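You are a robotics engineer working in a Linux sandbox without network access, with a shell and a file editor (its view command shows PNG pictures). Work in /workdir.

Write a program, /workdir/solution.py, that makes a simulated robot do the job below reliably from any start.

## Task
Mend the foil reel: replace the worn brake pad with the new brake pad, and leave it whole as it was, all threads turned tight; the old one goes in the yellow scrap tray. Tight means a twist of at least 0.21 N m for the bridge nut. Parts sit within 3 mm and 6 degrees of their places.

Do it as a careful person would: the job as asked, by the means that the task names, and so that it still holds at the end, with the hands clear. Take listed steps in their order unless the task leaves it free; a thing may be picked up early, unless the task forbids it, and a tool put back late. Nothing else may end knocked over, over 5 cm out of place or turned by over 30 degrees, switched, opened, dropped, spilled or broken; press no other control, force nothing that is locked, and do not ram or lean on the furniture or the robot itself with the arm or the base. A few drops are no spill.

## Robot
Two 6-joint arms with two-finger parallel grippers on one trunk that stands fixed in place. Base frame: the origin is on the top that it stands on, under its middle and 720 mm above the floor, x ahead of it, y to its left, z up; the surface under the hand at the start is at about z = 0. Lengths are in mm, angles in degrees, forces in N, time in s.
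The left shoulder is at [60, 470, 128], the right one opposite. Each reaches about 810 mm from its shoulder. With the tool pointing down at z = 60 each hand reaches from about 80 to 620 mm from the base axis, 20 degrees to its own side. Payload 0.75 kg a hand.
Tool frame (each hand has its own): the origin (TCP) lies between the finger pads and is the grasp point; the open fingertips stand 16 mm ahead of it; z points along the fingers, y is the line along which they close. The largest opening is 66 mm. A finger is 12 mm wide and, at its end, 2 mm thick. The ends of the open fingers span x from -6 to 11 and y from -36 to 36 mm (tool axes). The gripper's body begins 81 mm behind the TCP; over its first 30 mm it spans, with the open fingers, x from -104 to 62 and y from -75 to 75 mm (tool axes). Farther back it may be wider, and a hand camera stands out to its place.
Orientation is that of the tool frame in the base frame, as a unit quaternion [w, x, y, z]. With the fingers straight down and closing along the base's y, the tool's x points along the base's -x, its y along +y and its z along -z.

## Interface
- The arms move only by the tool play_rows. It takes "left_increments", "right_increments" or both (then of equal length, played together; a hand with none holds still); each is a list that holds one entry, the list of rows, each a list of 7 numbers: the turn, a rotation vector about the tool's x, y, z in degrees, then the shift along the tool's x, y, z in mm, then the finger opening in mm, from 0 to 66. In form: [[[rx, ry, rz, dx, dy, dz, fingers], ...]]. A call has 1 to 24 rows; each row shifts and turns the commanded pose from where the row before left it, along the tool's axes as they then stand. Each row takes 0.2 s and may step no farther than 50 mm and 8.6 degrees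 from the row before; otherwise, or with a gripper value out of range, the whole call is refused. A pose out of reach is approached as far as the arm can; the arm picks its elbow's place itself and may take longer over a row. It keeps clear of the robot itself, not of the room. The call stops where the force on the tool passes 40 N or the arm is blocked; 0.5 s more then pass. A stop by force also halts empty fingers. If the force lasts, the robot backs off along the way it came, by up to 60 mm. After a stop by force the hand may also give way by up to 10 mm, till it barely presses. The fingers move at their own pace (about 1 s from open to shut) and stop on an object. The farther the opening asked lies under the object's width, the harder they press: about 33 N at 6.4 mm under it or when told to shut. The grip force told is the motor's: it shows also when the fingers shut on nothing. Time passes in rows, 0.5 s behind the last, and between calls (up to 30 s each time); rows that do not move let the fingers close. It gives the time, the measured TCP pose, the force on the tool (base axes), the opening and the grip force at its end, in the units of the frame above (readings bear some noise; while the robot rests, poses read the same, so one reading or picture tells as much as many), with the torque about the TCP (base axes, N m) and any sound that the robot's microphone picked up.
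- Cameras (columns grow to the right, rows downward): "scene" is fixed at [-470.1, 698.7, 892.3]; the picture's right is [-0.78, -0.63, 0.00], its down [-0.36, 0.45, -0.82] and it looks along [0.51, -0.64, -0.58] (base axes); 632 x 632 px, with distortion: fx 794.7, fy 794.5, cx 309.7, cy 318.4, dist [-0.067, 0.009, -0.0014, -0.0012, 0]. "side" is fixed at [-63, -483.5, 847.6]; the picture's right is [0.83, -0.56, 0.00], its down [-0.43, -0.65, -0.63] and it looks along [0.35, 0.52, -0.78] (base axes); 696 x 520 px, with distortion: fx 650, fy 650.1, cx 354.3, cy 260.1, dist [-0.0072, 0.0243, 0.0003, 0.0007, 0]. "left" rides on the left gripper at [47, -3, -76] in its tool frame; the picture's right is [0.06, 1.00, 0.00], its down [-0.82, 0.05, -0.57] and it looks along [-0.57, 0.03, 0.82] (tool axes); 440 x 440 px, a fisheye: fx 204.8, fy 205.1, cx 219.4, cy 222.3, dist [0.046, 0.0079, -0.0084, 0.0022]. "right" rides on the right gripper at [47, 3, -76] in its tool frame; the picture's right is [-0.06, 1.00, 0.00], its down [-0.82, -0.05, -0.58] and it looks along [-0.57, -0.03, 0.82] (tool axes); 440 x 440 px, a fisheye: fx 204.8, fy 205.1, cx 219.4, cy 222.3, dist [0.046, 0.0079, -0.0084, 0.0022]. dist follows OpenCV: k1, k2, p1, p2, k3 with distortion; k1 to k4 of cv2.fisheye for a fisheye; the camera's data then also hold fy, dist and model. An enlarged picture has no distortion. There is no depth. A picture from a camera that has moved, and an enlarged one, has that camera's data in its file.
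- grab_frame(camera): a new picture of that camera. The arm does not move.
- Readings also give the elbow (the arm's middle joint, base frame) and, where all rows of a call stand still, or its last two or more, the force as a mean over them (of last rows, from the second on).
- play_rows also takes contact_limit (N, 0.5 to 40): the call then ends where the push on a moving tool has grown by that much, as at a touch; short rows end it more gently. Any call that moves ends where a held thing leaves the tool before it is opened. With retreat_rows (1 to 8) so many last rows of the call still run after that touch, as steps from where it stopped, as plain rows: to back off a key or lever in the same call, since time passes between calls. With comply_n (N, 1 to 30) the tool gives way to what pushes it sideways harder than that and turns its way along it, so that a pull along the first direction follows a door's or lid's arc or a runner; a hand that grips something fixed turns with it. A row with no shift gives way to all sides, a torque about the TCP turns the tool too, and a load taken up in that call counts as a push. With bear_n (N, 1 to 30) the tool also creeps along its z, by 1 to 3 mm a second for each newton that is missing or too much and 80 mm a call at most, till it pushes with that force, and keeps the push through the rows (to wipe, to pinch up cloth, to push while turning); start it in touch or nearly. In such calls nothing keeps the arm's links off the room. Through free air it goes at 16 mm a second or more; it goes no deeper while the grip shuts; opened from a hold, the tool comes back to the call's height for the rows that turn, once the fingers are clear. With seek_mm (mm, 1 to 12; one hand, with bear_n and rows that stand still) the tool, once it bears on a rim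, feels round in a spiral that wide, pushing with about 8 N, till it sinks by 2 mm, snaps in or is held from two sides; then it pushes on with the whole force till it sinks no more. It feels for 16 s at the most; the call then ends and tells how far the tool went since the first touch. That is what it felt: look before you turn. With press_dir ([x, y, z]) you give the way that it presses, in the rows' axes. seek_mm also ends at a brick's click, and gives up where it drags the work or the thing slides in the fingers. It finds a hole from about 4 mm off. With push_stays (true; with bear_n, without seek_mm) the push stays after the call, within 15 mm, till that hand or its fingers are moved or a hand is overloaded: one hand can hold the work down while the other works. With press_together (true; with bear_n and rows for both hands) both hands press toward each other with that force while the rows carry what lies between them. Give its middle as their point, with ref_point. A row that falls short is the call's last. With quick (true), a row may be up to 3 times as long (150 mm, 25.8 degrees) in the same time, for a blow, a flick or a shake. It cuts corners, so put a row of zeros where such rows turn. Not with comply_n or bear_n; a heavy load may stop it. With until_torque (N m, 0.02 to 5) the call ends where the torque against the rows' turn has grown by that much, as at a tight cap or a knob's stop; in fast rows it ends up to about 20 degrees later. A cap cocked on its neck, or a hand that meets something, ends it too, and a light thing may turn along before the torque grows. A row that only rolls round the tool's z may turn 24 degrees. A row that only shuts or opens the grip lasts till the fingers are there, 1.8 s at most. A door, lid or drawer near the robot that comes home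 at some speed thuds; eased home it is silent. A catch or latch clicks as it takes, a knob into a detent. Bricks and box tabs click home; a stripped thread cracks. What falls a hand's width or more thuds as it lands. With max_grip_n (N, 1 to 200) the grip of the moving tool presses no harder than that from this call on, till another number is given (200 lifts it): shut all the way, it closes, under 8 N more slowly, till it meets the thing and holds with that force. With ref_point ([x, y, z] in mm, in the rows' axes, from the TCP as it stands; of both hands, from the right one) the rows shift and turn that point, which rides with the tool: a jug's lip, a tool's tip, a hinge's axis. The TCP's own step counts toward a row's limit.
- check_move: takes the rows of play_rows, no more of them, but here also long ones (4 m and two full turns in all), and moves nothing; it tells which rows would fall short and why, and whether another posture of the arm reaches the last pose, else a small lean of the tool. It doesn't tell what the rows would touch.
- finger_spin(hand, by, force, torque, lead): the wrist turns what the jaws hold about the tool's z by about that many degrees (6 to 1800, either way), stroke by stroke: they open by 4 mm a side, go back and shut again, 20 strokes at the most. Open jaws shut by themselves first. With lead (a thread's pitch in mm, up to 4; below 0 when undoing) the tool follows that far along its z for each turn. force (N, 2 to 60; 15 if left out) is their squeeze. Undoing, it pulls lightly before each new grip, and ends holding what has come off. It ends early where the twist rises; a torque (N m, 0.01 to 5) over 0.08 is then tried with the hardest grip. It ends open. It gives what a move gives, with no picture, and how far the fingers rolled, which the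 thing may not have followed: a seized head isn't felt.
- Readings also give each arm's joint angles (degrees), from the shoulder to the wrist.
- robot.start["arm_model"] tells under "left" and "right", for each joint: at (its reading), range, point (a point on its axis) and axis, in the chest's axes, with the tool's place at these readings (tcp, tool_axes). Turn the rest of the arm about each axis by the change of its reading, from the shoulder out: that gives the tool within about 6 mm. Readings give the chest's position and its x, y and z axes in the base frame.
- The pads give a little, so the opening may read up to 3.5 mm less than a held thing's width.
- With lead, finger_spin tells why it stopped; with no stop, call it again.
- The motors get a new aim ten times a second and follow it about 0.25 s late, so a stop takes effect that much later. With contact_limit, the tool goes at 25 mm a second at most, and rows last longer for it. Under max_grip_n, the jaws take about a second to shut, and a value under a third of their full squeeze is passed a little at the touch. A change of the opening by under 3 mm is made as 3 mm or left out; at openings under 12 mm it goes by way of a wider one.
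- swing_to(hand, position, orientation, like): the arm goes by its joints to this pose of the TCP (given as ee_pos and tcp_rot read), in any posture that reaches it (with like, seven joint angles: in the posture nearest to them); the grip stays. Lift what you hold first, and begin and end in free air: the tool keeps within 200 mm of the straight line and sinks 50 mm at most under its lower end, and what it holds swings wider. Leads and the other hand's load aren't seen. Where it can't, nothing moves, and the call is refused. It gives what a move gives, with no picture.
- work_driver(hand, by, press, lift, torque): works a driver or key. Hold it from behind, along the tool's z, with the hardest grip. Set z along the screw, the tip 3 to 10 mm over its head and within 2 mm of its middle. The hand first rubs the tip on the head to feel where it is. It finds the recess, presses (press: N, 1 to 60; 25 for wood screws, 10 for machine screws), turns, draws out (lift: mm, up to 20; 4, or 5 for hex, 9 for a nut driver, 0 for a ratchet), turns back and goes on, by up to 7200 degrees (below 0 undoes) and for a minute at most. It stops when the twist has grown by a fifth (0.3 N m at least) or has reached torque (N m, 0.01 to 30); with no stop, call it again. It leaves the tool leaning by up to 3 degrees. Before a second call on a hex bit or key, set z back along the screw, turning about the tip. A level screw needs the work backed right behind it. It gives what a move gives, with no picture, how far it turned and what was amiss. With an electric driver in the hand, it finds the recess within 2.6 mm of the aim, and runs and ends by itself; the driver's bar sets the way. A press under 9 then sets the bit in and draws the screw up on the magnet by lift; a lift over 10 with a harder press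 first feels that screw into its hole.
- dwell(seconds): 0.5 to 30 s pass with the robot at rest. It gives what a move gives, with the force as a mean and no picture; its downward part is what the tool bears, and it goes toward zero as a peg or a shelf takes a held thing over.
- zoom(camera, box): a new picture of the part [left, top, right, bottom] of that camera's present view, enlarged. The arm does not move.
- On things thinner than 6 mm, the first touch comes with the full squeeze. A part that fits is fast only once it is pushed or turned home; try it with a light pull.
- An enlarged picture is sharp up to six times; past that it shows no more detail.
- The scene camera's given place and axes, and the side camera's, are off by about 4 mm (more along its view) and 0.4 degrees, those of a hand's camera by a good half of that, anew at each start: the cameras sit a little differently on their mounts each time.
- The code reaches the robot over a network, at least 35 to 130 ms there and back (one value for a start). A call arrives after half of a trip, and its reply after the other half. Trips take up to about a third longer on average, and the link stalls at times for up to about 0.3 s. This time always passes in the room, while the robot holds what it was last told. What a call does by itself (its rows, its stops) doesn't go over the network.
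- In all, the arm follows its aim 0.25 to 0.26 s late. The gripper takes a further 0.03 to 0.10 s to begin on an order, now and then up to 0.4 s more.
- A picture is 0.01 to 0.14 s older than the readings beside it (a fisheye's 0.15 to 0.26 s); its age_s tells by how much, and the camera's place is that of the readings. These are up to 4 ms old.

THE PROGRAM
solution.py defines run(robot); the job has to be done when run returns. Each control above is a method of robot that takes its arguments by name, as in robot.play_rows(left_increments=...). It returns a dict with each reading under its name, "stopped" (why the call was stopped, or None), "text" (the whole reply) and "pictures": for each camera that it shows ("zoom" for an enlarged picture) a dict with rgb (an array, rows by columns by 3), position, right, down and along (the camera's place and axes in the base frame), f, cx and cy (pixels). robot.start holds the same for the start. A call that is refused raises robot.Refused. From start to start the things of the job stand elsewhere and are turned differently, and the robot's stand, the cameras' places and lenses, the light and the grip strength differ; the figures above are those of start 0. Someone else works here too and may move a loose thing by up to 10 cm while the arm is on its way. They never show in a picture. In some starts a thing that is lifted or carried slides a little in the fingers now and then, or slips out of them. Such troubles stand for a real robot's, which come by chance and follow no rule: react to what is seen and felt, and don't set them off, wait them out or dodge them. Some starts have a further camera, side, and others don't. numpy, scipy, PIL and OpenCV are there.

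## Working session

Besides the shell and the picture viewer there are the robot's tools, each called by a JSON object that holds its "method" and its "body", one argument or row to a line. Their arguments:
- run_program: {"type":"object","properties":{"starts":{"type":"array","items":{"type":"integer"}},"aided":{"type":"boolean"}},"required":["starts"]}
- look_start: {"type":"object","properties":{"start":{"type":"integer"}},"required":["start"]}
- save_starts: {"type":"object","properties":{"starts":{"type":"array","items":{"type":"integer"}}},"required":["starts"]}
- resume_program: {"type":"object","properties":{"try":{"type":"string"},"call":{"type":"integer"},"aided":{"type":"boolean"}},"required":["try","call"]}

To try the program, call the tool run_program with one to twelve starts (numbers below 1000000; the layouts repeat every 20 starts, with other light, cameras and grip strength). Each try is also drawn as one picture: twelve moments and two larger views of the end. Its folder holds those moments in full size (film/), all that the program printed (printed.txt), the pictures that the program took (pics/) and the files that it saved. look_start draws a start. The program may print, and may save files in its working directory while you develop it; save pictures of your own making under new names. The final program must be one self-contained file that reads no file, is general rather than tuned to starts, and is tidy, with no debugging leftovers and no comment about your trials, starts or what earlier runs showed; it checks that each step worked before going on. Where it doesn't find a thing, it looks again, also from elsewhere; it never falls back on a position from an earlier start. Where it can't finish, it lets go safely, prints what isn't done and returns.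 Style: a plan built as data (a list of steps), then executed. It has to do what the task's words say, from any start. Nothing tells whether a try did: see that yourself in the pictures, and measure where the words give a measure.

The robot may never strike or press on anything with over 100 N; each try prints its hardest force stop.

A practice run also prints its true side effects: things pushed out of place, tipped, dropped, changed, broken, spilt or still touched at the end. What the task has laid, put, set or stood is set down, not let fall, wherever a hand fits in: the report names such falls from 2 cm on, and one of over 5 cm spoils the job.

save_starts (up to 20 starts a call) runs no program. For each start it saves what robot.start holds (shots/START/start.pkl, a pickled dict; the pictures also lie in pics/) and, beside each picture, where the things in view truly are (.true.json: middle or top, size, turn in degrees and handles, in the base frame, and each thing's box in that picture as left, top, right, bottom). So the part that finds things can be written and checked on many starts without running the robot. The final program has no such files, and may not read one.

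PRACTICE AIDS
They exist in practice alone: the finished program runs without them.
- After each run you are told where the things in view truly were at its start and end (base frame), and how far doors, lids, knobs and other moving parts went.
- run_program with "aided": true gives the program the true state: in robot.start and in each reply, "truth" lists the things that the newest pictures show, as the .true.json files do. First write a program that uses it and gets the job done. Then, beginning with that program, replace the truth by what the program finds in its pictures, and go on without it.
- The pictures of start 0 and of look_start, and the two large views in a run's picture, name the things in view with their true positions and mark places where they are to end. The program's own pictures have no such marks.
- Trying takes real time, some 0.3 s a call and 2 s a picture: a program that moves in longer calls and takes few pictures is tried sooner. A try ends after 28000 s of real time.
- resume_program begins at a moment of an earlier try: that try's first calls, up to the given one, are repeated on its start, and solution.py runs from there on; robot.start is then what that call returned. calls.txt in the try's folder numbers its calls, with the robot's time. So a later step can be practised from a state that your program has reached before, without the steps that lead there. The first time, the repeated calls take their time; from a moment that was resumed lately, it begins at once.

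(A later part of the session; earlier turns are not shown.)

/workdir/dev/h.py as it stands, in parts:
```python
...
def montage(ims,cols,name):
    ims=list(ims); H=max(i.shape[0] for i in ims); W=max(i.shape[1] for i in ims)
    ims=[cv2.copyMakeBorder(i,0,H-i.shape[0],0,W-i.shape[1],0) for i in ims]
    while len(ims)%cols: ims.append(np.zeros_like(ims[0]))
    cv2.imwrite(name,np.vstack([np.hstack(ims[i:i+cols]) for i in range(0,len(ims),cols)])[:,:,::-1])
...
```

{"method": "run_program", "body": {
  "starts": [400,401,402,403,404,405,406,407,408,409,410,411],
  "aided": false
}}

```text
start 400: the program ran to its end; ended at 1120 s after 692 calls; force stops 0; side effects: none; picture: runs/046_start400/film.png
truly, at the start (base frame, mm): new brake pad middle [307.0, 183.0, 5.0], turned 70.0 degrees; reel hub middle [280.0, -50.0, 54.0], turned -90.0 degrees; narrow foil roll middle [280.0, -50.0, 57.0], turned -90.0 degrees; reel flange middle [280.0, -50.0, 89.0], turned -90.0 degrees; bridge bar middle [280.0, -50.0, 117.0], turned -90.0 degrees; bridge nut middle [280.0, 30.0, 129.0], turned -90.0 degrees; bridge nut middle [280.0, -130.0, 129.0], turned -90.0 degrees; yellow scrap tray top [162.0, -169.0, 4.0], turned -60.0 degrees; leaflet middle [505.0, -58.0, 133.0], turned -86.0 degrees; yellow scrap tray middle [162.0, -169.0, 14.0], turned -60.0 degrees
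truly, at the end (base frame, mm): new brake pad middle [280.0, -50.0, 23.0], turned 76.0 degrees; reel hub middle [280.0, -50.0, 54.0], turned -93.0 degrees; narrow foil roll middle [280.0, -50.0, 57.0], turned -89.0 degrees; reel flange middle [280.0, -50.0, 89.0], turned -8.0 degrees; bridge bar middle [280.0, -50.0, 117.0], turned -90.0 degrees; bridge nut middle [280.0, 30.0, 128.0], turned -63.0 degrees; bridge nut middle [280.0, -130.0, 128.0], turned 160.0 degrees; worn brake pad middle [163.0, -169.0, 9.0], turned 129.0 degrees; yellow scrap tray top [162.0, -169.0, 4.0], turned -60.0 degrees; yellow scrap tray middle [162.0, -169.0, 14.0], turned -60.0 degrees; leaflet middle [505.0, -58.0, 133.0], turned -86.0 degrees
bring new pad reel: the new pad sticks
the left nut is tight at 0.39 N m
the right nut is tight at 0.41 N m
The reel is mended. cpu 62

start 401: the program ran to its end; ended at 1304 s after 791 calls; force stops 0; side effects: none; picture: runs/046_start401/film.png
truly, at the start (base frame, mm): new brake pad middle [183.0, 218.0, 5.0], turned -61.0 degrees; reel hub middle [180.0, 50.0, 54.0], turned -90.0 degrees; narrow foil roll middle [180.0, 50.0, 57.0], turned -90.0 degrees; reel flange middle [180.0, 50.0, 89.0], turned -90.0 degrees; brake spring middle [180.0, 50.0, 104.0], turned -90.0 degrees; bridge bar middle [180.0, 50.0, 117.0], turned -90.0 degrees; bridge nut middle [180.0, 130.0, 129.0], turned -90.0 degrees; bridge nut middle [180.0, -30.0, 129.0], turned -90.0 degrees; worn brake pad middle [180.0, 50.0, 23.0], turned -90.0 degrees; yellow scrap tray top [148.0, -190.0, 4.0], turned -98.0 degrees; leaflet middle [367.0, 10.0, 133.0], turned -96.0 degrees; yellow scrap tray middle [148.0, -190.0, 14.0], turned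 -98.0 degrees
truly, at the end (base frame, mm): new brake pad middle [180.0, 49.0, 23.0], turned -61.0 degrees; reel hub middle [180.0, 50.0, 54.0], turned -86.0 degrees; narrow foil roll middle [180.0, 51.0, 57.0], turned -89.0 degrees; reel flange middle [180.0, 50.0, 89.0], turned -96.0 degrees; brake spring middle [180.0, 49.0, 104.0], turned -93.0 degrees; bridge bar middle [180.0, 50.0, 117.0], turned -90.0 degrees; bridge nut middle [180.0, 130.0, 128.0], turned -57.0 degrees; bridge nut middle [180.0, -30.0, 128.0], turned -107.0 degrees; worn brake pad middle [148.0, -190.0, 9.0], turned -87.0 degrees; yellow scrap tray top [148.0, -190.0, 4.0], turned -98.0 degrees; yellow scrap tray middle [148.0, -190.0, 14.0], turned -98.0 degrees; leaflet middle [367.0, 10.0, 133.0], turned -96.0 degrees
the left nut is tight at 0.38 N m
the right nut is tight at 0.35 N m
The reel is mended. cpu 64

start 402: the program ran to its end; ended at 1024 s after 545 calls; force stops 0; side effects: none; picture: runs/046_start402/film.png
truly, at the start (base frame, mm): new brake pad middle [170.0, 214.0, 5.0], turned 61.0 degrees; reel hub middle [130.0, 0.0, 54.0], turned -90.0 degrees; narrow foil roll middle [130.0, 0.0, 57.0], turned -90.0 degrees; reel flange middle [130.0, 0.0, 89.0], turned -90.0 degrees; brake spring middle [130.0, 0.0, 104.0], turned -90.0 degrees; bridge bar middle [130.0, 0.0, 117.0], turned -90.0 degrees; bridge nut middle [130.0, 80.0, 129.0], turned -90.0 degrees; bridge nut middle [130.0, -80.0, 129.0], turned -90.0 degrees; worn brake pad middle [130.0, 0.0, 23.0], turned -90.0 degrees; yellow scrap tray top [122.0, -198.0, 4.0], turned -162.0 degrees; leaflet middle [397.0, -55.0, 133.0], turned -90.0 degrees; yellow scrap tray middle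 [122.0, -198.0, 14.0], turned -162.0 degrees
truly, at the end (base frame, mm): new brake pad middle [130.0, 0.0, 23.0], turned 60.0 degrees; reel hub middle [130.0, 0.0, 54.0], turned -92.0 degrees; narrow foil roll middle [130.0, -1.0, 57.0], turned -90.0 degrees; reel flange middle [130.0, 1.0, 89.0], turned -79.0 degrees; brake spring middle [130.0, -1.0, 104.0], turned -89.0 degrees; bridge bar middle [267.0, 63.0, 5.0], turned -89.0 degrees; bridge nut middle [274.0, 238.0, 7.0], turned -138.0 degrees; bridge nut middle [238.0, -320.0, 7.0], turned -99.0 degrees; worn brake pad middle [121.0, -199.0, 9.0], turned -162.0 degrees; yellow scrap tray top [122.0, -196.0, 4.0], turned -162.0 degrees; yellow scrap tray middle [122.0, -196.0, 14.0], turned -162.0 degrees; leaflet middle [397.0, -55.0, 133.0], turned -90.0 degrees
bring bridge bar reel: the bridge bar is not where it was
bring bridge bar reel: there is no way to bring the bridge bar to the reel
bring bridge bar reel: there is no way to bring the bridge bar to the reel
Not done: bring bridge bar reel; bring left nut reel; tighten left nut; bring right nut reel; tighten right nut; rest

start 403: the program ran to its end; ended at 991 s after 639 calls; force stops 0; side effects: none; picture: runs/046_start403/film.png
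truly, at the start (base frame, mm): new brake pad middle [143.0, 225.0, 5.0], turned 41.0 degrees; reel hub middle [280.0, 50.0, 54.0], turned -90.0 degrees; narrow foil roll middle [280.0, 50.0, 57.0], turned -90.0 degrees; reel flange middle [280.0, 50.0, 89.0], turned -90.0 degrees; bridge bar middle [280.0, 50.0, 117.0], turned -90.0 degrees; bridge nut middle [280.0, 130.0, 129.0], turned -90.0 degrees; bridge nut middle [280.0, -30.0, 129.0], turned -90.0 degrees; worn brake pad middle [280.0, 50.0, 23.0], turned -90.0 degrees; yellow scrap tray top [332.0, -201.0, 4.0], turned -104.0 degrees; leaflet middle [494.0, 121.0, 133.0], turned -101.0 degrees; yellow scrap tray middle [332.0, -201.0, 14.0], turned -104.0 degrees
truly, at the end (base frame, mm): new brake pad middle [280.0, 50.0, 23.0], turned -140.0 degrees; reel hub middle [280.0, 50.0, 54.0], turned 173.0 degrees; narrow foil roll middle [279.0, 51.0, 57.0], turned -90.0 degrees; reel flange middle [280.0, 50.0, 89.0], turned -94.0 degrees; bridge bar middle [280.0, 50.0, 117.0], turned -90.0 degrees; bridge nut middle [280.0, 130.0, 128.0], turned -63.0 degrees; bridge nut middle [280.0, -30.0, 128.0], turned 173.0 degrees; worn brake pad middle [330.0, -200.0, 9.0], turned -106.0 degrees; yellow scrap tray top [332.0, -200.0, 4.0], turned -104.0 degrees; yellow scrap tray middle [332.0, -200.0, 14.0], turned -104.0 degrees; leaflet middle [494.0, 121.0, 133.0], turned -101.0 degrees
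the left nut is tight at 0.33 N m
the right nut is tight at 0.30 N m
The reel is mended. cpu 59

start 404: the program ran to its end; ended at 980 s after 626 calls; force stops 0; side effects: none; picture: runs/046_start404/film.png
truly, at the start (base frame, mm): new brake pad middle [164.0, 114.0, 5.0], turned 102.0 degrees; reel hub middle [280.0, 50.0, 54.0], turned -90.0 degrees; narrow foil roll middle [280.0, 50.0, 57.0], turned -90.0 degrees; reel flange middle [280.0, 50.0, 89.0], turned -90.0 degrees; brake spring middle [280.0, 50.0, 104.0], turned -90.0 degrees; bridge bar middle [280.0, 50.0, 117.0], turned -90.0 degrees; bridge nut middle [280.0, 130.0, 129.0], turned -90.0 degrees; bridge nut middle [280.0, -30.0, 129.0], turned -90.0 degrees; worn brake pad middle [280.0, 50.0, 23.0], turned -90.0 degrees; yellow scrap tray top [323.0, -156.0, 4.0], turned -74.0 degrees; yellow scrap tray middle [323.0, -156.0, 14.0], turned -74.0 degrees; leaflet middle [568.0, -89.0, 133.0], turned -87.0 degrees
truly, at the end (base frame, mm): new brake pad middle [280.0, 50.0, 23.0], turned -108.0 degrees; reel hub middle [280.0, 50.0, 54.0], turned -90.0 degrees; narrow foil roll middle [280.0, 50.0, 57.0], turned -90.0 degrees; reel flange middle [280.0, 50.0, 89.0], turned -90.0 degrees; brake spring middle [280.0, 51.0, 104.0], turned -90.0 degrees; bridge bar middle [280.0, 51.0, 117.0], turned -90.0 degrees; bridge nut middle [280.0, 130.0, 128.0], turned -81.0 degrees; bridge nut middle [280.0, -30.0, 128.0], turned 176.0 degrees; worn brake pad middle [323.0, -157.0, 9.0], turned -74.0 degrees; yellow scrap tray top [323.0, -156.0, 4.0], turned -74.0 degrees; yellow scrap tray middle [323.0, -156.0, 14.0], turned -74.0 degrees
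the left nut is tight at 0.42 N m
the right nut is tight at 0.36 N m
The reel is mended. cpu 60

start 405: the program ran to its end; ended at 2028 s after 571 calls; force stops 0; side effects: none; picture: runs/046_start405/film.png
truly, at the start (base frame, mm): new brake pad middle [173.0, 129.0, 5.0], turned 156.0 degrees; reel hub middle [280.0, 50.0, 54.0], turned -90.0 degrees; narrow foil roll middle [280.0, 50.0, 57.0], turned -90.0 degrees; reel flange middle [280.0, 50.0, 89.0], turned -90.0 degrees; brake spring middle [280.0, 50.0, 104.0], turned -90.0 degrees; bridge bar middle [280.0, 50.0, 117.0], turned -90.0 degrees; bridge nut middle [280.0, 130.0, 129.0], turned -90.0 degrees; bridge nut middle [280.0, -30.0, 129.0], turned -90.0 degrees; worn brake pad middle [280.0, 50.0, 23.0], turned -90.0 degrees; yellow scrap tray top [147.0, -102.0, 4.0], turned -92.0 degrees; leaflet middle [459.0, 51.0, 133.0], turned -80.0 degrees; yellow scrap tray middle [147.0, -102.0, 14.0], turned -92.0 degrees
truly, at the end (base frame, mm): new brake pad middle [173.0, 129.0, 5.0], turned 156.0 degrees; reel hub middle [162.0, 39.0, 27.0], turned -82.0 degrees; narrow foil roll middle [303.0, 414.0, 25.0], turned -91.0 degrees; reel flange middle [402.0, 354.0, 7.0], turned -91.0 degrees; brake spring middle [300.0, 316.0, 8.0], turned -91.0 degrees; bridge bar middle [140.0, 239.0, 5.0], turned 30.0 degrees; bridge nut middle [296.0, 105.0, 24.0], turned -139.0 degrees; bridge nut middle [276.0, -145.0, 7.0], turned -167.0 degrees; worn brake pad middle [145.0, -100.0, 9.0], turned 67.0 degrees; yellow scrap tray top [147.0, -101.0, 4.0], turned -92.0 degrees; yellow scrap tray middle [147.0, -101.0, 14.0], turned -92.0 degrees; leaflet middle [459.0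, 51.0, 133.0], turned -80.0 degrees
take_off left nut: the left arm was stopped in row 6 (left hand): the held thing left the tool
the left nut is nowhere to be seen; it has to wait
bring left nut table: the left nut is nowhere to be seen
bring left nut table: the left nut is nowhere to be seen
Not done: bring left nut table; bring right nut table; bring spring table; bring new pad reel; bring hub reel; bring foil roll reel; bring flange reel; bring spring reel; bring bridge bar reel; bring left nut reel; tighten left nut; bring right nut reel; tighten right nut; rest

start 406: the program ran to its end; ended at 733 s after 447 calls; force stops 0; side effects: none; picture: runs/046_start406/film.png
truly, at the start (base frame, mm): new brake pad middle [230.0, 193.0, 5.0], turned 107.0 degrees; reel hub middle [230.0, 0.0, 54.0], turned -90.0 degrees; narrow foil roll middle [230.0, 0.0, 57.0], turned -90.0 degrees; reel flange middle [230.0, 0.0, 89.0], turned -90.0 degrees; brake spring middle [230.0, 0.0, 104.0], turned -90.0 degrees; bridge bar middle [230.0, 0.0, 117.0], turned -90.0 degrees; bridge nut middle [230.0, 80.0, 129.0], turned -90.0 degrees; bridge nut middle [230.0, -80.0, 129.0], turned -90.0 degrees; worn brake pad middle [230.0, 0.0, 23.0], turned -90.0 degrees; yellow scrap tray top [123.0, -226.0, 4.0], turned -109.0 degrees; leaflet middle [420.0, 75.0, 133.0], turned -80.0 degrees; yellow scrap tray middle [123.0, -226.0, 14.0], turned -109.0 degrees
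truly, at the end (base frame, mm): new brake pad middle [230.0, 0.0, 23.0], turned -133.0 degrees; reel hub middle [230.0, 0.0, 54.0], turned -108.0 degrees; narrow foil roll middle [231.0, 0.0, 57.0], turned -90.0 degrees; reel flange middle [230.0, 0.0, 89.0], turned -91.0 degrees; brake spring middle [120.0, 294.0, 8.0], turned -89.0 degrees; bridge bar middle [349.0, -279.0, 5.0], turned -150.0 degrees; bridge nut middle [126.0, 225.0, 7.0], turned -156.0 degrees; bridge nut middle [284.0, -198.0, 7.0], turned -168.0 degrees; worn brake pad middle [123.0, -225.0, 9.0], turned -99.0 degrees; yellow scrap tray top [123.0, -225.0, 4.0], turned -109.0 degrees; yellow scrap tray middle [123.0, -225.0, 14.0], turned -109.0 degrees; leaflet middle [420.0, 75.0, 133.0], turned -80.0 degrees
bring new pad reel: the new pad sticks
bring spring reel: the spring is not where it was
bring spring reel: the left arm has no free way
bring spring reel: the left arm has no free way
bring spring reel: the left arm has no free way
bring spring reel: the left arm has no free way
bring spring reel: the left arm has no free way
bring spring reel: the left arm has no free way
bring spring reel: the left arm has no free way
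Not done: bring spring reel; bring bridge bar reel; bring left nut reel; tighten left nut; bring right nut reel; tighten right nut; rest

start 407: the program ran to its end; ended at 1040 s after 670 calls; force stops 0; side effects: none; picture: runs/046_start407/film.png
truly, at the start (base frame, mm): new brake pad middle [262.0, 179.0, 5.0], turned -129.0 degrees; reel hub middle [180.0, 50.0, 54.0], turned -90.0 degrees; narrow foil roll middle [180.0, 50.0, 57.0], turned -90.0 degrees; reel flange middle [180.0, 50.0, 89.0], turned -90.0 degrees; brake spring middle [180.0, 50.0, 104.0], turned -90.0 degrees; bridge bar middle [180.0, 50.0, 117.0], turned -90.0 degrees; bridge nut middle [180.0, 130.0, 129.0], turned -90.0 degrees; bridge nut middle [180.0, -30.0, 129.0], turned -90.0 degrees; worn brake pad middle [180.0, 50.0, 23.0], turned -90.0 degrees; yellow scrap tray top [123.0, -201.0, 4.0], turned -68.0 degrees; leaflet middle [438.0, -7.0, 133.0], turned -89.0 degrees
truly, at the end (base frame, mm): new brake pad middle [180.0, 50.0, 23.0], turned -129.0 degrees; reel hub middle [180.0, 50.0, 54.0], turned -92.0 degrees; narrow foil roll middle [179.0, 49.0, 57.0], turned -64.0 degrees; reel flange middle [180.0, 50.0, 89.0], turned -90.0 degrees; brake spring middle [180.0, 50.0, 104.0], turned -89.0 degrees; bridge bar middle [179.0, 51.0, 117.0], turned -90.0 degrees; bridge nut middle [180.0, 130.0, 128.0], turned -80.0 degrees; bridge nut middle [180.0, -30.0, 128.0], turned -171.0 degrees; worn brake pad middle [123.0, -200.0, 9.0], turned -67.0 degrees; yellow scrap tray top [123.0, -201.0, 4.0], turned -68.0 degrees; yellow scrap tray middle [123.0, -201.0, 14.0], turned -68.0 degrees
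bring foil roll table: something is under the foil roll
bring new pad reel: the new pad is not where it was
bring foil roll reel: the left arm was stopped in row 10 (left hand): the held thing left the tool
the left nut is tight at 0.39 N m
the right nut is tight at 0.45 N m
The reel is mended. cpu 61

start 408: the program ran to its end; ended at 1069 s after 660 calls; force stops 0; side effects: none; picture: runs/046_start408/film.png
truly, at the start (base frame, mm): new brake pad middle [189.0, 117.0, 5.0], turned 22.0 degrees; reel hub middle [180.0, -50.0, 54.0], turned -90.0 degrees; narrow foil roll middle [180.0, -50.0, 57.0], turned -90.0 degrees; reel flange middle [180.0, -50.0, 89.0], turned -90.0 degrees; bridge bar middle [180.0, -50.0, 117.0], turned -90.0 degrees; bridge nut middle [180.0, 30.0, 129.0], turned -90.0 degrees; bridge nut middle [180.0, -130.0, 129.0], turned -90.0 degrees; worn brake pad middle [180.0, -50.0, 23.0], turned -90.0 degrees; yellow scrap tray top [132.0, -276.0, 4.0], turned -96.0 degrees; leaflet middle [397.0, -76.0, 133.0], turned -89.0 degrees; yellow scrap tray middle [132.0, -276.0, 14.0], turned -96.0 degrees
truly, at the end (base frame, mm): new brake pad middle [180.0, -50.0, 23.0], turned 92.0 degrees; reel hub middle [180.0, -50.0, 54.0], turned -86.0 degrees; narrow foil roll middle [179.0, -50.0, 57.0], turned -74.0 degrees; reel flange middle [180.0, -50.0, 89.0], turned -91.0 degrees; bridge bar middle [181.0, -49.0, 117.0], turned -90.0 degrees; bridge nut middle [180.0, 30.0, 128.0], turned -77.0 degrees; bridge nut middle [180.0, -130.0, 128.0], turned 133.0 degrees; worn brake pad middle [130.0, -276.0, 9.0], turned -93.0 degrees; yellow scrap tray top [131.0, -276.0, 4.0], turned -96.0 degrees;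 yellow scrap tray middle [131.0, -276.0, 14.0], turned -96.0 degrees; leaflet middle [397.0, -76.0, 133.0], turned -89.0 degrees
the left nut is tight at 0.42 N m
the right nut is tight at 0.40 N m
The reel is mended. cpu 60

start 409: the program ran to its end; ended at 1075 s after 691 calls; force stops 0; side effects: none; picture: runs/046_start409/film.png
truly, at the start (base frame, mm): new brake pad middle [144.0, 216.0, 5.0], turned -30.0 degrees; reel hub middle [230.0, 0.0, 54.0], turned -90.0 degrees; narrow foil roll middle [230.0, 0.0, 57.0], turned -90.0 degrees; reel flange middle [230.0, 0.0, 89.0], turned -90.0 degrees; brake spring middle [230.0, 0.0, 104.0], turned -90.0 degrees; bridge bar middle [230.0, 0.0, 117.0], turned -90.0 degrees; bridge nut middle [230.0, 80.0, 129.0], turned -90.0 degrees; bridge nut middle [230.0, -80.0, 129.0], turned -90.0 degrees; worn brake pad middle [230.0, 0.0, 23.0], turned -90.0 degrees; yellow scrap tray top [96.0, -181.0, 4.0], turned -65.0 degrees; leaflet middle [449.0, 23.0, 133.0], turned -77.0 degrees; yellow scrap tray middle [96.0, -181.0, 14.0], turned -65.0 degrees
truly, at the end (base frame, mm): new brake pad middle [230.0, 1.0, 23.0], turned -30.0 degrees; reel hub middle [230.0, 1.0, 54.0], turned -75.0 degrees; narrow foil roll middle [230.0, 1.0, 57.0], turned -90.0 degrees; reel flange middle [230.0, 0.0, 89.0], turned -90.0 degrees; brake spring middle [230.0, 0.0, 104.0], turned -90.0 degrees; bridge bar middle [230.0, 0.0, 117.0], turned -90.0 degrees; bridge nut middle [230.0, 80.0, 128.0], turned -65.0 degrees; bridge nut middle [230.0, -80.0, 128.0], turned 175.0 degrees; worn brake pad middle [96.0, -185.0, 9.0], turned -64.0 degrees; yellow scrap tray top [97.0, -183.0, 4.0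], turned -66.0 degrees; yellow scrap tray middle [97.0, -183.0, 14.0], turned -66.0 degrees; leaflet middle [449.0, 23.0, 133.0], turned -77.0 degrees
bring hub table: the left arm was stopped in row 5 (left hand): the held thing left the tool
bring hub reel: the left arm was stopped in row 9 (left hand): the held thing left the tool
the left nut is tight at 0.49 N m
the right nut is tight at 0.47 N m
The reel is mended. cpu 55

start 410: the program ran to its end; ended at 1383 s after 918 calls; force stops 0; side effects: none; picture: runs/046_start410/film.png
truly, at the start (base frame, mm): new brake pad middle [370.0, 192.0, 5.0], turned 148.0 degrees; reel hub middle [180.0, -50.0, 54.0], turned -90.0 degrees; narrow foil roll middle [180.0, -50.0, 57.0], turned -90.0 degrees; reel flange middle [180.0, -50.0, 89.0], turned -90.0 degrees; bridge bar middle [180.0, -50.0, 117.0], turned -90.0 degrees; bridge nut middle [180.0, 30.0, 129.0], turned -90.0 degrees; bridge nut middle [180.0, -130.0, 129.0], turned -90.0 degrees; yellow scrap tray top [85.0, -253.0, 4.0], turned -80.0 degrees; leaflet middle [422.0, -143.0, 133.0], turned -83.0 degrees; yellow scrap tray middle [85.0, -253.0, 14.0], turned -80.0 degrees
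truly, at the end (base frame, mm): new brake pad middle [180.0, -50.0, 23.0], turned -142.0 degrees; reel hub middle [180.0, -49.0, 54.0], turned -90.0 degrees; narrow foil roll middle [180.0, -49.0, 57.0], turned -90.0 degrees; reel flange middle [180.0, -49.0, 89.0], turned -93.0 degrees; bridge bar middle [180.0, -49.0, 117.0], turned -90.0 degrees; bridge nut middle [180.0, 30.0, 128.0], turned -63.0 degrees; bridge nut middle [180.0, -130.0, 128.0], turned 177.0 degrees; worn brake pad middle [82.0, -255.0, 9.0], turned -80.0 degrees; yellow scrap tray top [85.0, -252.0, 4.0], turned -80.0 degrees; yellow scrap tray middle [85.0, -252.0, 14.0], turned -80.0 degrees; leaflet middle [422.0, -143.0, 133.0], turned -83.0 degrees
take_off right nut: the right arm was stopped in row 6 (right hand): the held thing left the tool
bring flange reel: the flange is not where it was
the left nut is tight at 0.40 N m
the right nut is upside down
bring right nut reel: the right nut is not on its seat
bring right nut reel: the right arm was stopped in row 6 (right hand): the held thing left the tool
the right nut is upside down
bring right nut reel: the right nut is not on its seat
bring right nut reel: the right arm was stopped in row 8 (right hand): the held thing left the tool
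the right nut is upside down
bring right nut reel: the right nut is not on its seat
the right nut is tight at 0.54 N m
The reel is mended. cpu 105

start 411: the program ran to its end; ended at 1021 s after 643 calls; force stops 0; side effects: none; picture: runs/046_start411/film.png
truly, at the start (base frame, mm): new brake pad middle [425.0, 246.0, 5.0], turned 99.0 degrees; reel hub middle [230.0, 50.0, 54.0], turned -90.0 degrees; narrow foil roll middle [230.0, 50.0, 57.0], turned -90.0 degrees; reel flange middle [230.0, 50.0, 89.0], turned -90.0 degrees; bridge bar middle [230.0, 50.0, 117.0], turned -90.0 degrees; bridge nut middle [230.0, 130.0, 129.0], turned -90.0 degrees; bridge nut middle [230.0, -30.0, 129.0], turned -90.0 degrees; worn brake pad middle [230.0, 50.0, 23.0], turned -90.0 degrees; yellow scrap tray top [147.0, -157.0, 4.0], turned -122.0 degrees; leaflet middle [505.0, -46.0, 133.0], turned -92.0 degrees
truly, at the end (base frame, mm): new brake pad middle [230.0, 50.0, 23.0], turned 79.0 degrees; reel hub middle [230.0, 50.0, 54.0], turned -95.0 degrees; narrow foil roll middle [231.0, 49.0, 57.0], turned -91.0 degrees; reel flange middle [230.0, 50.0, 89.0], turned -82.0 degrees; bridge bar middle [231.0, 49.0, 117.0], turned -90.0 degrees; bridge nut middle [230.0, 130.0, 128.0], turned -63.0 degrees; bridge nut middle [230.0, -30.0, 128.0], turned 173.0 degrees; worn brake pad middle [146.0, -164.0, 9.0], turned -43.0 degrees; yellow scrap tray top [144.0, -161.0, 4.0], turned -122.0 degrees; yellow scrap tray middle [144.0, -161.0, 14.0], turned -122.0 degrees; leaflet middle [505.0, -46.0, 133.0], turned -92.0 degrees
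the left nut is tight at 0.37 N m
the right nut is tight at 0.38 N m
The reel is mended. cpu 61
```

```bash
cd /workdir; echo 402; grep -nE "bridge bar" runs/046_start402/log.txt | grep -vE "draw|load" | cut -c1-200; tail -22 runs/046_start402/log.txt | cut -c1-200; echo 406; grep -n -A26 "'spring', 'reel'" runs/046_start406/log.txt | cut -c1-200; grep -E "put |sight " runs/046_start406/log.txt | cut -c1-160;  echo 405; grep -B4 -A40 "left the tool" runs/046_start405/log.txt | cut -c1-170
```

```text
402
110:#233 ===== 3 ('bring', 'bridge bar', 'table') t 321.20 561.30 cpu 38.73
111:#233 take bridge bar right 55.64 0 -90.20 42.29 [75.3 -2.8 115.6 29.4 28.5 144.2]
116:#242 clamp bridge bar 29.80 27.10
130:#255 put bridge bar table right 0.78 0 [240.0 -20.0 0.0 0.0 0.0 0.0] -90.56 [58.4 8.3 118.3 54.3 26.6 103.9]
134:#265 sight bridge bar [0.5 1.9 -1.8 -0.3 -0.3 -0.7] [240.5 -18.1 -1.8 -0.3 -0.3 -0.7]  sup 0.82 n 163
305:#530 ===== 17 ('bring', 'bridge bar', 'reel') t 990.20 877.60 cpu 63.04
306:#530 take bridge bar right 37.86 0 -90.69 41.72 [57.7 4.7 123.9 57.5 23.6 98.0]
307:#534 sight bridge bar [0.9 1.9 0.8 0.2 0.5 -0.1] [241.4 -16.2 -1.0 -0.1 0.1 -0.8]  sup 0.78 n 163
308:#536 sight bridge bar [1.0 3.2 1.7 -0.0 -0.1 1.4] [242.4 -13.0 0.7 -0.2 0.0 0.7]  sup 0.27 n 163
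309:#536 PRINT bring bridge bar reel: the bridge bar is not where it was
310:#541 search bridge bar 4 0.83 [271.5 66.1 0.0 0.0 0.0 0.5] 
311:#544 search bridge bar 1 0.79 [272.4 66.4 0.0 0.0 0.0 0.7] 
312:#544 PRINT bring bridge bar reel: there is no way to bring the bridge bar to the reel
313:#544 PRINT bring bridge bar reel: there is no way to bring the bridge bar to the reel
314:#544 PRINT Not done: bring bridge bar reel; bring left nut reel; tighten left nut; bring right nut reel; tighten right nut; rest
#517 load spring [0.6 0.4 1.1 0.1 -0.3 -0.0] [238.1 164.1 69.3 -0.1 0.6 0.1]  sup 0.75 n 46
#517 put spring reel left 3.42 0 [134.8 3.0 96.0 0.0 0.0 -0.2] 19.81 [72.9 21.3 74.4 21.2 80.7 88.8]
#517 way 1 1 [1, 1] [19.8, 25.5]
#519 learn left [0.5 -0.3 0.2 0.0 -0.1 0.0] sup 0.75 n 314
#519 load spring [0.0 0.1 0.6 0.0 0.0 -0.0] [134.5 5.9 145.0 0.7 -0.1 -0.2]  sup 0.74 n 47
#521 learn left [-0.5 0.3 -0.0 0.1 0.1 -0.1] sup 0.77 n 307
#521 load spring [-0.0 0.0 0.2 -0.0 0.2 -0.0] [136.0 1.4 129.5 -0.4 -0.2 -0.2]  sup 0.73 n 47
#525 mouth (0, 0) [0.1 0.5 2.8 0.2 0.2 -0.1] 
#526 enter 6.50 0 [-0.4 -0.0 -6.5 0.1 0.2 0.1] [-0.4, -1.5, 3.9] 
#527 sink 96.00 3 [-0.0 -0.6 -1.0 0.2 0.2 -0.1] [1.4, -1.4, 6.3]
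#530 learn left [0.3 -0.3 0.1 0.1 -0.0 -0.1] sup 0.75 n 321
#530 tip spring [-0.1 -0.3 -0.2 0.5 -0.1 -0.0]  sup 0.84 n 41
#530 ===== 17 ('bring', 'bridge bar', 'reel') t 990.20 877.60 cpu 63.04
#530 take bridge bar right 37.86 0 -90.69 41.72 [57.7 4.7 123.9 57.5 23.6 98.0]
#534 sight bridge bar [0.9 1.9 0.8 0.2 0.5 -0.1] [241.4 -16.2 -1.0 -0.1 0.1 -0.8]  sup 0.78 n 163
#536 sight bridge bar [1.0 3.2 1.7 -0.0 -0.1 1.4] [242.4 -13.0 0.7 -0.2 0.0 0.7]  sup 0.27 n 163
#536 PRINT bring bridge bar reel: the bridge bar is not where it was
#541 search bridge bar 4 0.83 [271.5 66.1 0.0 0.0 0.0 0.5] 
#544 search bridge bar 1 0.79 [272.4 66.4 0.0 0.0 0.0 0.7] 
#544 PRINT bring bridge bar reel: there is no way to bring the bridge bar to the reel
#544 PRINT bring bridge bar reel: there is no way to bring the bridge bar to the reel
#544 PRINT Not done: bring bridge bar reel; bring left nut reel; tighten left nut; bring right nut reel; tighten right nut; rest
406
255:#434 ===== 16 ('bring', 'spring', 'reel') t 700.70 668.90 cpu 51.14
256-#434 take spring left 5.88 0 0.00 0.41 [48.4 -19.0 137.5 0.9 61.5 48.9]
257-#435 way 1 1 [1, 1] [33.2, 41.9]
258-#437 sight spring [-0.6 0.4 -0.4 0.1 0.0 0.0] [218.3 300.2 -1.7 0.1 -0.4 0.0]  sup 0.74 n 64
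259-#439 sight spring [0.9 1.8 1.7 -0.1 0.4 0.0] [219.2 302.0 0.0 0.0 -0.0 0.0]  sup 0.03 n 64
260-#439 PRINT bring spring reel: the spring is not where it was
261-#444 search spring 4 0.70 [133.2 292.6 0.0 0.0 0.0 -0.2] 
262-#446 search spring 1 0.70 [133.1 290.9 0.0 0.0 0.0 -0.0] 
263-#446 take spring left 5.95 -10 -10.01 0.00 [70.0 -26.6 143.5 1.1 63.5 60.3]
264-#446 PRINT bring spring reel: the left arm has no free way
265-#446 take spring left 5.94 -30 -30.01 0.00 [70.1 -26.5 143.4 1.1 63.5 40.4]
266-#446 PRINT bring spring reel: the left arm has no free way
267-#446 take spring left 5.93 -50 -50.01 0.00 [70.3 -26.4 143.3 1.1 63.5 20.6]
268-#446 PRINT bring spring reel: the left arm has no free way
269-#446 take spring left 5.99 60 59.99 0.00 [70.1 -27.0 143.7 1.1 63.6 130.4]
270-#446 PRINT bring spring reel: the left arm has no free way
271-#446 take spring left 5.93 -70 -70.01 0.00 [70.5 -26.4 143.3 1.1 63.5 0.8]
272-#446 PRINT bring spring reel: the left arm has no free way
273-#446 take spring left 5.93 -90 -90.01 0.00 [70.6 -26.4 143.4 1.0 63.5 -19.0]
274-#446 PRINT bring spring reel: the left arm has no free way
275-#446 take spring left 5.94 -110 -110.01 0.00 [70.8 -26.5 143.4 1.0 63.5 -38.9]
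276-#446 PRINT bring spring reel: the left arm has no free way
277-#446 PRINT Not done: bring spring reel; bring bridge bar reel; bring left nut reel; tighten left nut; bring right nut reel; tighten right nut; rest
278-#446 way 1 1 [1, 66] [11.2, 48.3]
#74 put left nut table left 5.53 -110 [140.0 220.0 0.0 -0.0 -0.0 -110.0] -110.00 [73.4 -13.8 132.6 2.4 60.2 -37.0]
#83 sight left nut [-0.6 0.6 -0.0 0.3 -0.3 0.0] [139.4 220.6 -0.0 0.5 0.1 -110.0]  sup 0.76 n 72
#125 put right nut table right 3.25 0 [300.0 -200.0 0.0 0.0 0.0 0.0] -0.00 [49.1 4.5 111.6 1.4 64.7 50.4]
#134 sight right nut [-1.5 -0.3 -0.1 -0.1 0.3 0.0] [298.5 -200.3 -0.1 -0.1 0.3 0.0]  sup 0.79 n 73
#158 put bridge bar table right 3.00 0 [360.0 -280.0 0.0 0.0 0.0 -60.0] 29.93 [32.3 4.1 112.9 2.0 64.9 3.5]
#168 sight bridge bar [3.0 0.1 -0.7 -0.1 0.2 0.1] [363.0 -279.9 -0.7 -0.2 0.1 -59.9]  sup 0.83 n 163
#183 put spring table left 9.33 0 [220.0 300.0 0.0 0.0 0.0 0.0] 0.00 [47.4 -18.4 137.2 2.0 62.1 47.2]
#193 sight spring [-1.1 -0.2 -1.3 0.0 -0.4 -0.0] [218.9 299.8 -1.3 0.0 -0.4 -0.0]  sup 0.73 n 64
#206 put flange table left 10.63 0 [300.0 380.0 0.0 0.0 0.0 0.0] 0.00 [20.4 -14.5 133.0 1.6 62.1 20.5]
#216 sight flange [-0.1 -0.2 0.5 -0.0 0.0 -0.0] [299.9 379.8 0.5 -0.0 0.0 -0.0]  sup 0.78 n 126
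#230 put foil roll table right 10.51 0 [380.0 -400.0 0.0 0.0 0.0 0.0] -0.00 [12.0 -2.6 115.8 2.2 68.9 12.9]
#240 sight foil roll [3.3 2.1 0.5 -0.1 -0.4 0.0] [383.3 -397.9 0.5 -0.1 -0.4 0.0]  sup 0.80 n 121
#256 put hub table left 12.51 -110 [120.0 120.0 0.0 -0.0 -0.0 -110.0] -150.00 [74.2 -0.1 113.8 15.7 64.0 -81.7]
#266 sight hub [0.2 -3.2 1.3 -0.5 0.4 0.0] [120.2 116.8 1.3 -0.8 -0.2 -110.0]  sup 0.76 n 110
#280 put worn pad tray right 0.69 0 [136.6 -228.2 4.0 0.0 0.0 -18.7] -18.68 [57.1 -11.0 132.0 22.4 66.7 67.0]
#282 sight scrap tray [0.1 -0.2 0.3 0.1 0.4 -0.2] [136.7 -228.4 0.3 0.1 0.5 -18.9]  sup 0.85 n 69
#291 sight worn pad [-0.2 1.1 0.7 -0.0 -0.3 0.0] [136.5 -227.1 4.7 0.0 -0.3 -18.7]  sup 0.80 n 84
#295 sight new pad [-0.3 -0.3 -0.2 0.1 0.2 -0.0] [243.9 190.8 -0.2 0.1 0.2 0.0]  sup 0.83 n 92
#297 sight new pad [0.3 -0.0 -0.0 -0.6 -0.2 0.0] [244.2 190.8 -0.3 -0.5 -0.1 0.0]  sup 0.84 n 83
#302 put new pad reel left 7.92 110 [244.6 -2.2 18.0 0.0 0.0 110.1] 60.07 [63.1 20.3 75.9 16.7 74.6 120.3]
#321 put new pad reel left 27.97 120 [244.6 -2.2 18.0 0.0 0.0 120.1] 70.06 [63.8 17.9 79.8 15.5 69.8 130.4]
#345 sight hub [-0.3 0.1 0.1 0.3 -0.6 0.0] [119.9 116.9 1.5 0.1 -0.3 -110.0]  sup 0.83 n 123
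#347 sight hub [0.0 0.3 -1.2 0.1 -0.1 0.0] [119.9 117.2 0.3 0.2 -0.3 -110.0]  sup 0.79 n 117
#354 put hub reel left 0.00 -20 [244.6 -2.2 27.0 0.0 0.0 -19.9] 90.06 [67.4 18.4 72.8 6.5 76.6 156.9]
#380 sight foil roll [-0.5 -1.5 -0.9 0.1 0.1 -0.0] [382.8 -399.3 -0.4 -0.0 -0.2 -0.0]  sup 0.79 n 122
#382 sight foil roll [-0.9 0.1 0.5 -0.2 0.1 -0.0] [381.9 -399.2 0.1 -0.2 -0.2 -0.0]  sup 0.81 n 119
#390 put foil roll reel right 0.55 0 [244.6 -2.2 32.0 0.0 0.0 0.1] 0.06 [68.3 30.3 52.1 2.5 99.4 69.0]
#411 sight flange [0.2 0.5 0.0 0.0 -0.2 0.0] [300.0 380.4 0.5 -0.0 -0.2 0.0]  sup 0.76 n 126
#413 sight flange [-0.7 0.0 -0.0 0.3 -0.2 0.0] [299.3 380.4 0.5 0.3 -0.4 -0.0]  sup 0.75 n 113
#420 put flange reel left 2.20 0 [244.6 -2.2 82.0 0.0 0.0 0.1] 0.06 [69.5 29.9 57.9 1.5 92.8 69.6]
#437 sight spring [-0.6 0.4 -0.4 0.1 0.0 0.0] [218.3 300.2 -1.7 0.1 -0.4 0.0]  sup 0.74 n 64
#439 sight spring [0.9 1.8 1.7 -0.1 0.4 0.0] [219.2 302.0 0.0 0.0 -0.0 0.0]  sup 0.03 n 64
405
#73 pull 10 7.89
#75 load left nut [0.4 -0.0 0.1 -0.0 1.7 0.0] [278.2 135.7 146.9 -0.5 1.0 110.3]  sup 0.78 n 60
#75 put left nut table left 3.30 0 [240.0 260.0 0.0 0.0 0.0 0.0] 0.00 [51.1 -7.1 125.9 -5.6 63.0 48.7]
#75 way 1 1 [1, 1] [7.8, 40.0]
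#76 PRINT take_off left nut: the left arm was stopped in row 6 (left hand): the held thing left the tool
#84 learn left [0.1 0.0 -0.2 0.1 -0.0 0.0] sup 0.72 n 266
#84 tip left nut [0.1 -0.3 0.5 0.3 0.2 0.0]  sup 0.23 n 70
#86 search left nut 1 0.15 [284.0 186.3 0.0 0.0 0.0 -0.0] 
#86   toppled 0.20 [233.8 159.4] [1.0 10.0 0.0]
#86 search left nut 4 0.13 [303.0 102.4 10.0 0.0 0.0 0.0] 
#86   toppled 0.09 [283.4 119.5] [-7.9 6.1 0.0]
#86 search left nut 4 0.26 [341.1 442.5 0.0 0.0 0.0 -0.0] 
#86   toppled 0.24 [470.4 422.9] [9.4 3.3 0.0]
#90 search left nut 3 0.11 [287.2 115.4 10.0 0.0 0.0 0.2] 
#90   toppled 0.13 [279.6 116.2] [7.8 6.3 0.0]
#90 search left nut 3 0.35 [127.7 -162.4 0.0 0.0 0.0 0.1] 
#90   toppled 0.20 [351.3 -4.4] [-1.7 9.8 0.0]
#93 search left nut 1 0.22 [110.9 -138.4 4.0 0.0 0.0 0.0] 
#93   toppled 0.32 [102.3 -140.8] [4.5 8.9 0.0]
#97 search left nut 4 0.16 [286.6 117.0 10.0 0.0 0.0 0.2] 
#97   toppled 0.22 [288.8 110.9] [4.2 9.1 0.0]
#97 search left nut 4 0.37 [366.2 -32.2 0.0 0.0 0.0 0.0] 
#97   toppled 0.17 [280.2 115.5] [7.3 6.8 0.0]
#99 search left nut 1 0.21 [380.3 -56.3 0.0 0.0 0.0 -0.1] 
#99   toppled 0.24 [379.4 -51.8] [-9.3 3.7 0.0]
#104 search left nut 5 0.18 [287.0 114.9 10.0 0.0 0.0 0.1] 
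#104   toppled 0.22 [282.6 114.8] [-7.3 6.8 0.0]
#104 search left nut 5 0.34 [176.2 -162.0 0.0 0.0 0.0 0.0] 
#104   toppled 0.32 [281.2 118.3] [8.9 4.5 0.0]
#107 search left nut 1 0.19 [154.2 -167.8 0.0 0.0 0.0 0.0] 
#107   toppled 0.31 [182.8 -163.3] [0.0 10.0 0.0]
#111 search left nut 5 0.23 [286.5 117.0 10.0 0.0 0.0 0.2] 
#111   toppled 0.17 [282.6 114.6] [-7.3 6.8 0.0]
#111 search left nut 5 0.21 [492.3 -169.4 0.0 0.0 0.0 0.2] 
#111   toppled 0.46 [178.8 -32.5] [9.9 1.5 0.0]
#111 way 1 1 [2, 1] [107.9, 36.5]
#113 search left nut 1 0.27 [187.4 -55.7 4.0 0.0 0.0 -0.0] 
#113   toppled 0.35 [170.3 -48.5] [0.3 10.0 0.0]
#118 search left nut 5 0.18 [313.4 102.9 10.0 0.0 0.0 0.2] 
#118   toppled 0.28 [282.4 113.3] [8.5 5.2 0.0]
#118 search left nut 5 0.15 [285.6 116.4 10.0 0.0 0.0 0.1] 
#118   toppled 0.30 [281.2 117.7] [8.9 4.5 0.0]
#123 search left nut 5 0.17 [286.2 117.1 10.0 0.0 0.0 0.2] 
#123   toppled 0.19 [279.4 119.3] [5.1 8.6 0.0]
#123 search left nut 5 0.18 [286.1 117.2 10.0 0.0 0.0 0.1] 
```

```bash
cd /workdir; python - <<'E'
import sys,cv2,glob
sys.path.insert(0,'dev'); import h as H
ims=[]
for s in (402,405,406):
    im=cv2.imread(f'runs/046_start{s}/film.png')[:,:,::-1]; ims.append(im[600:])
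H.montage(ims,1,'pics/m.png')
E
```

```text
(no output)
```

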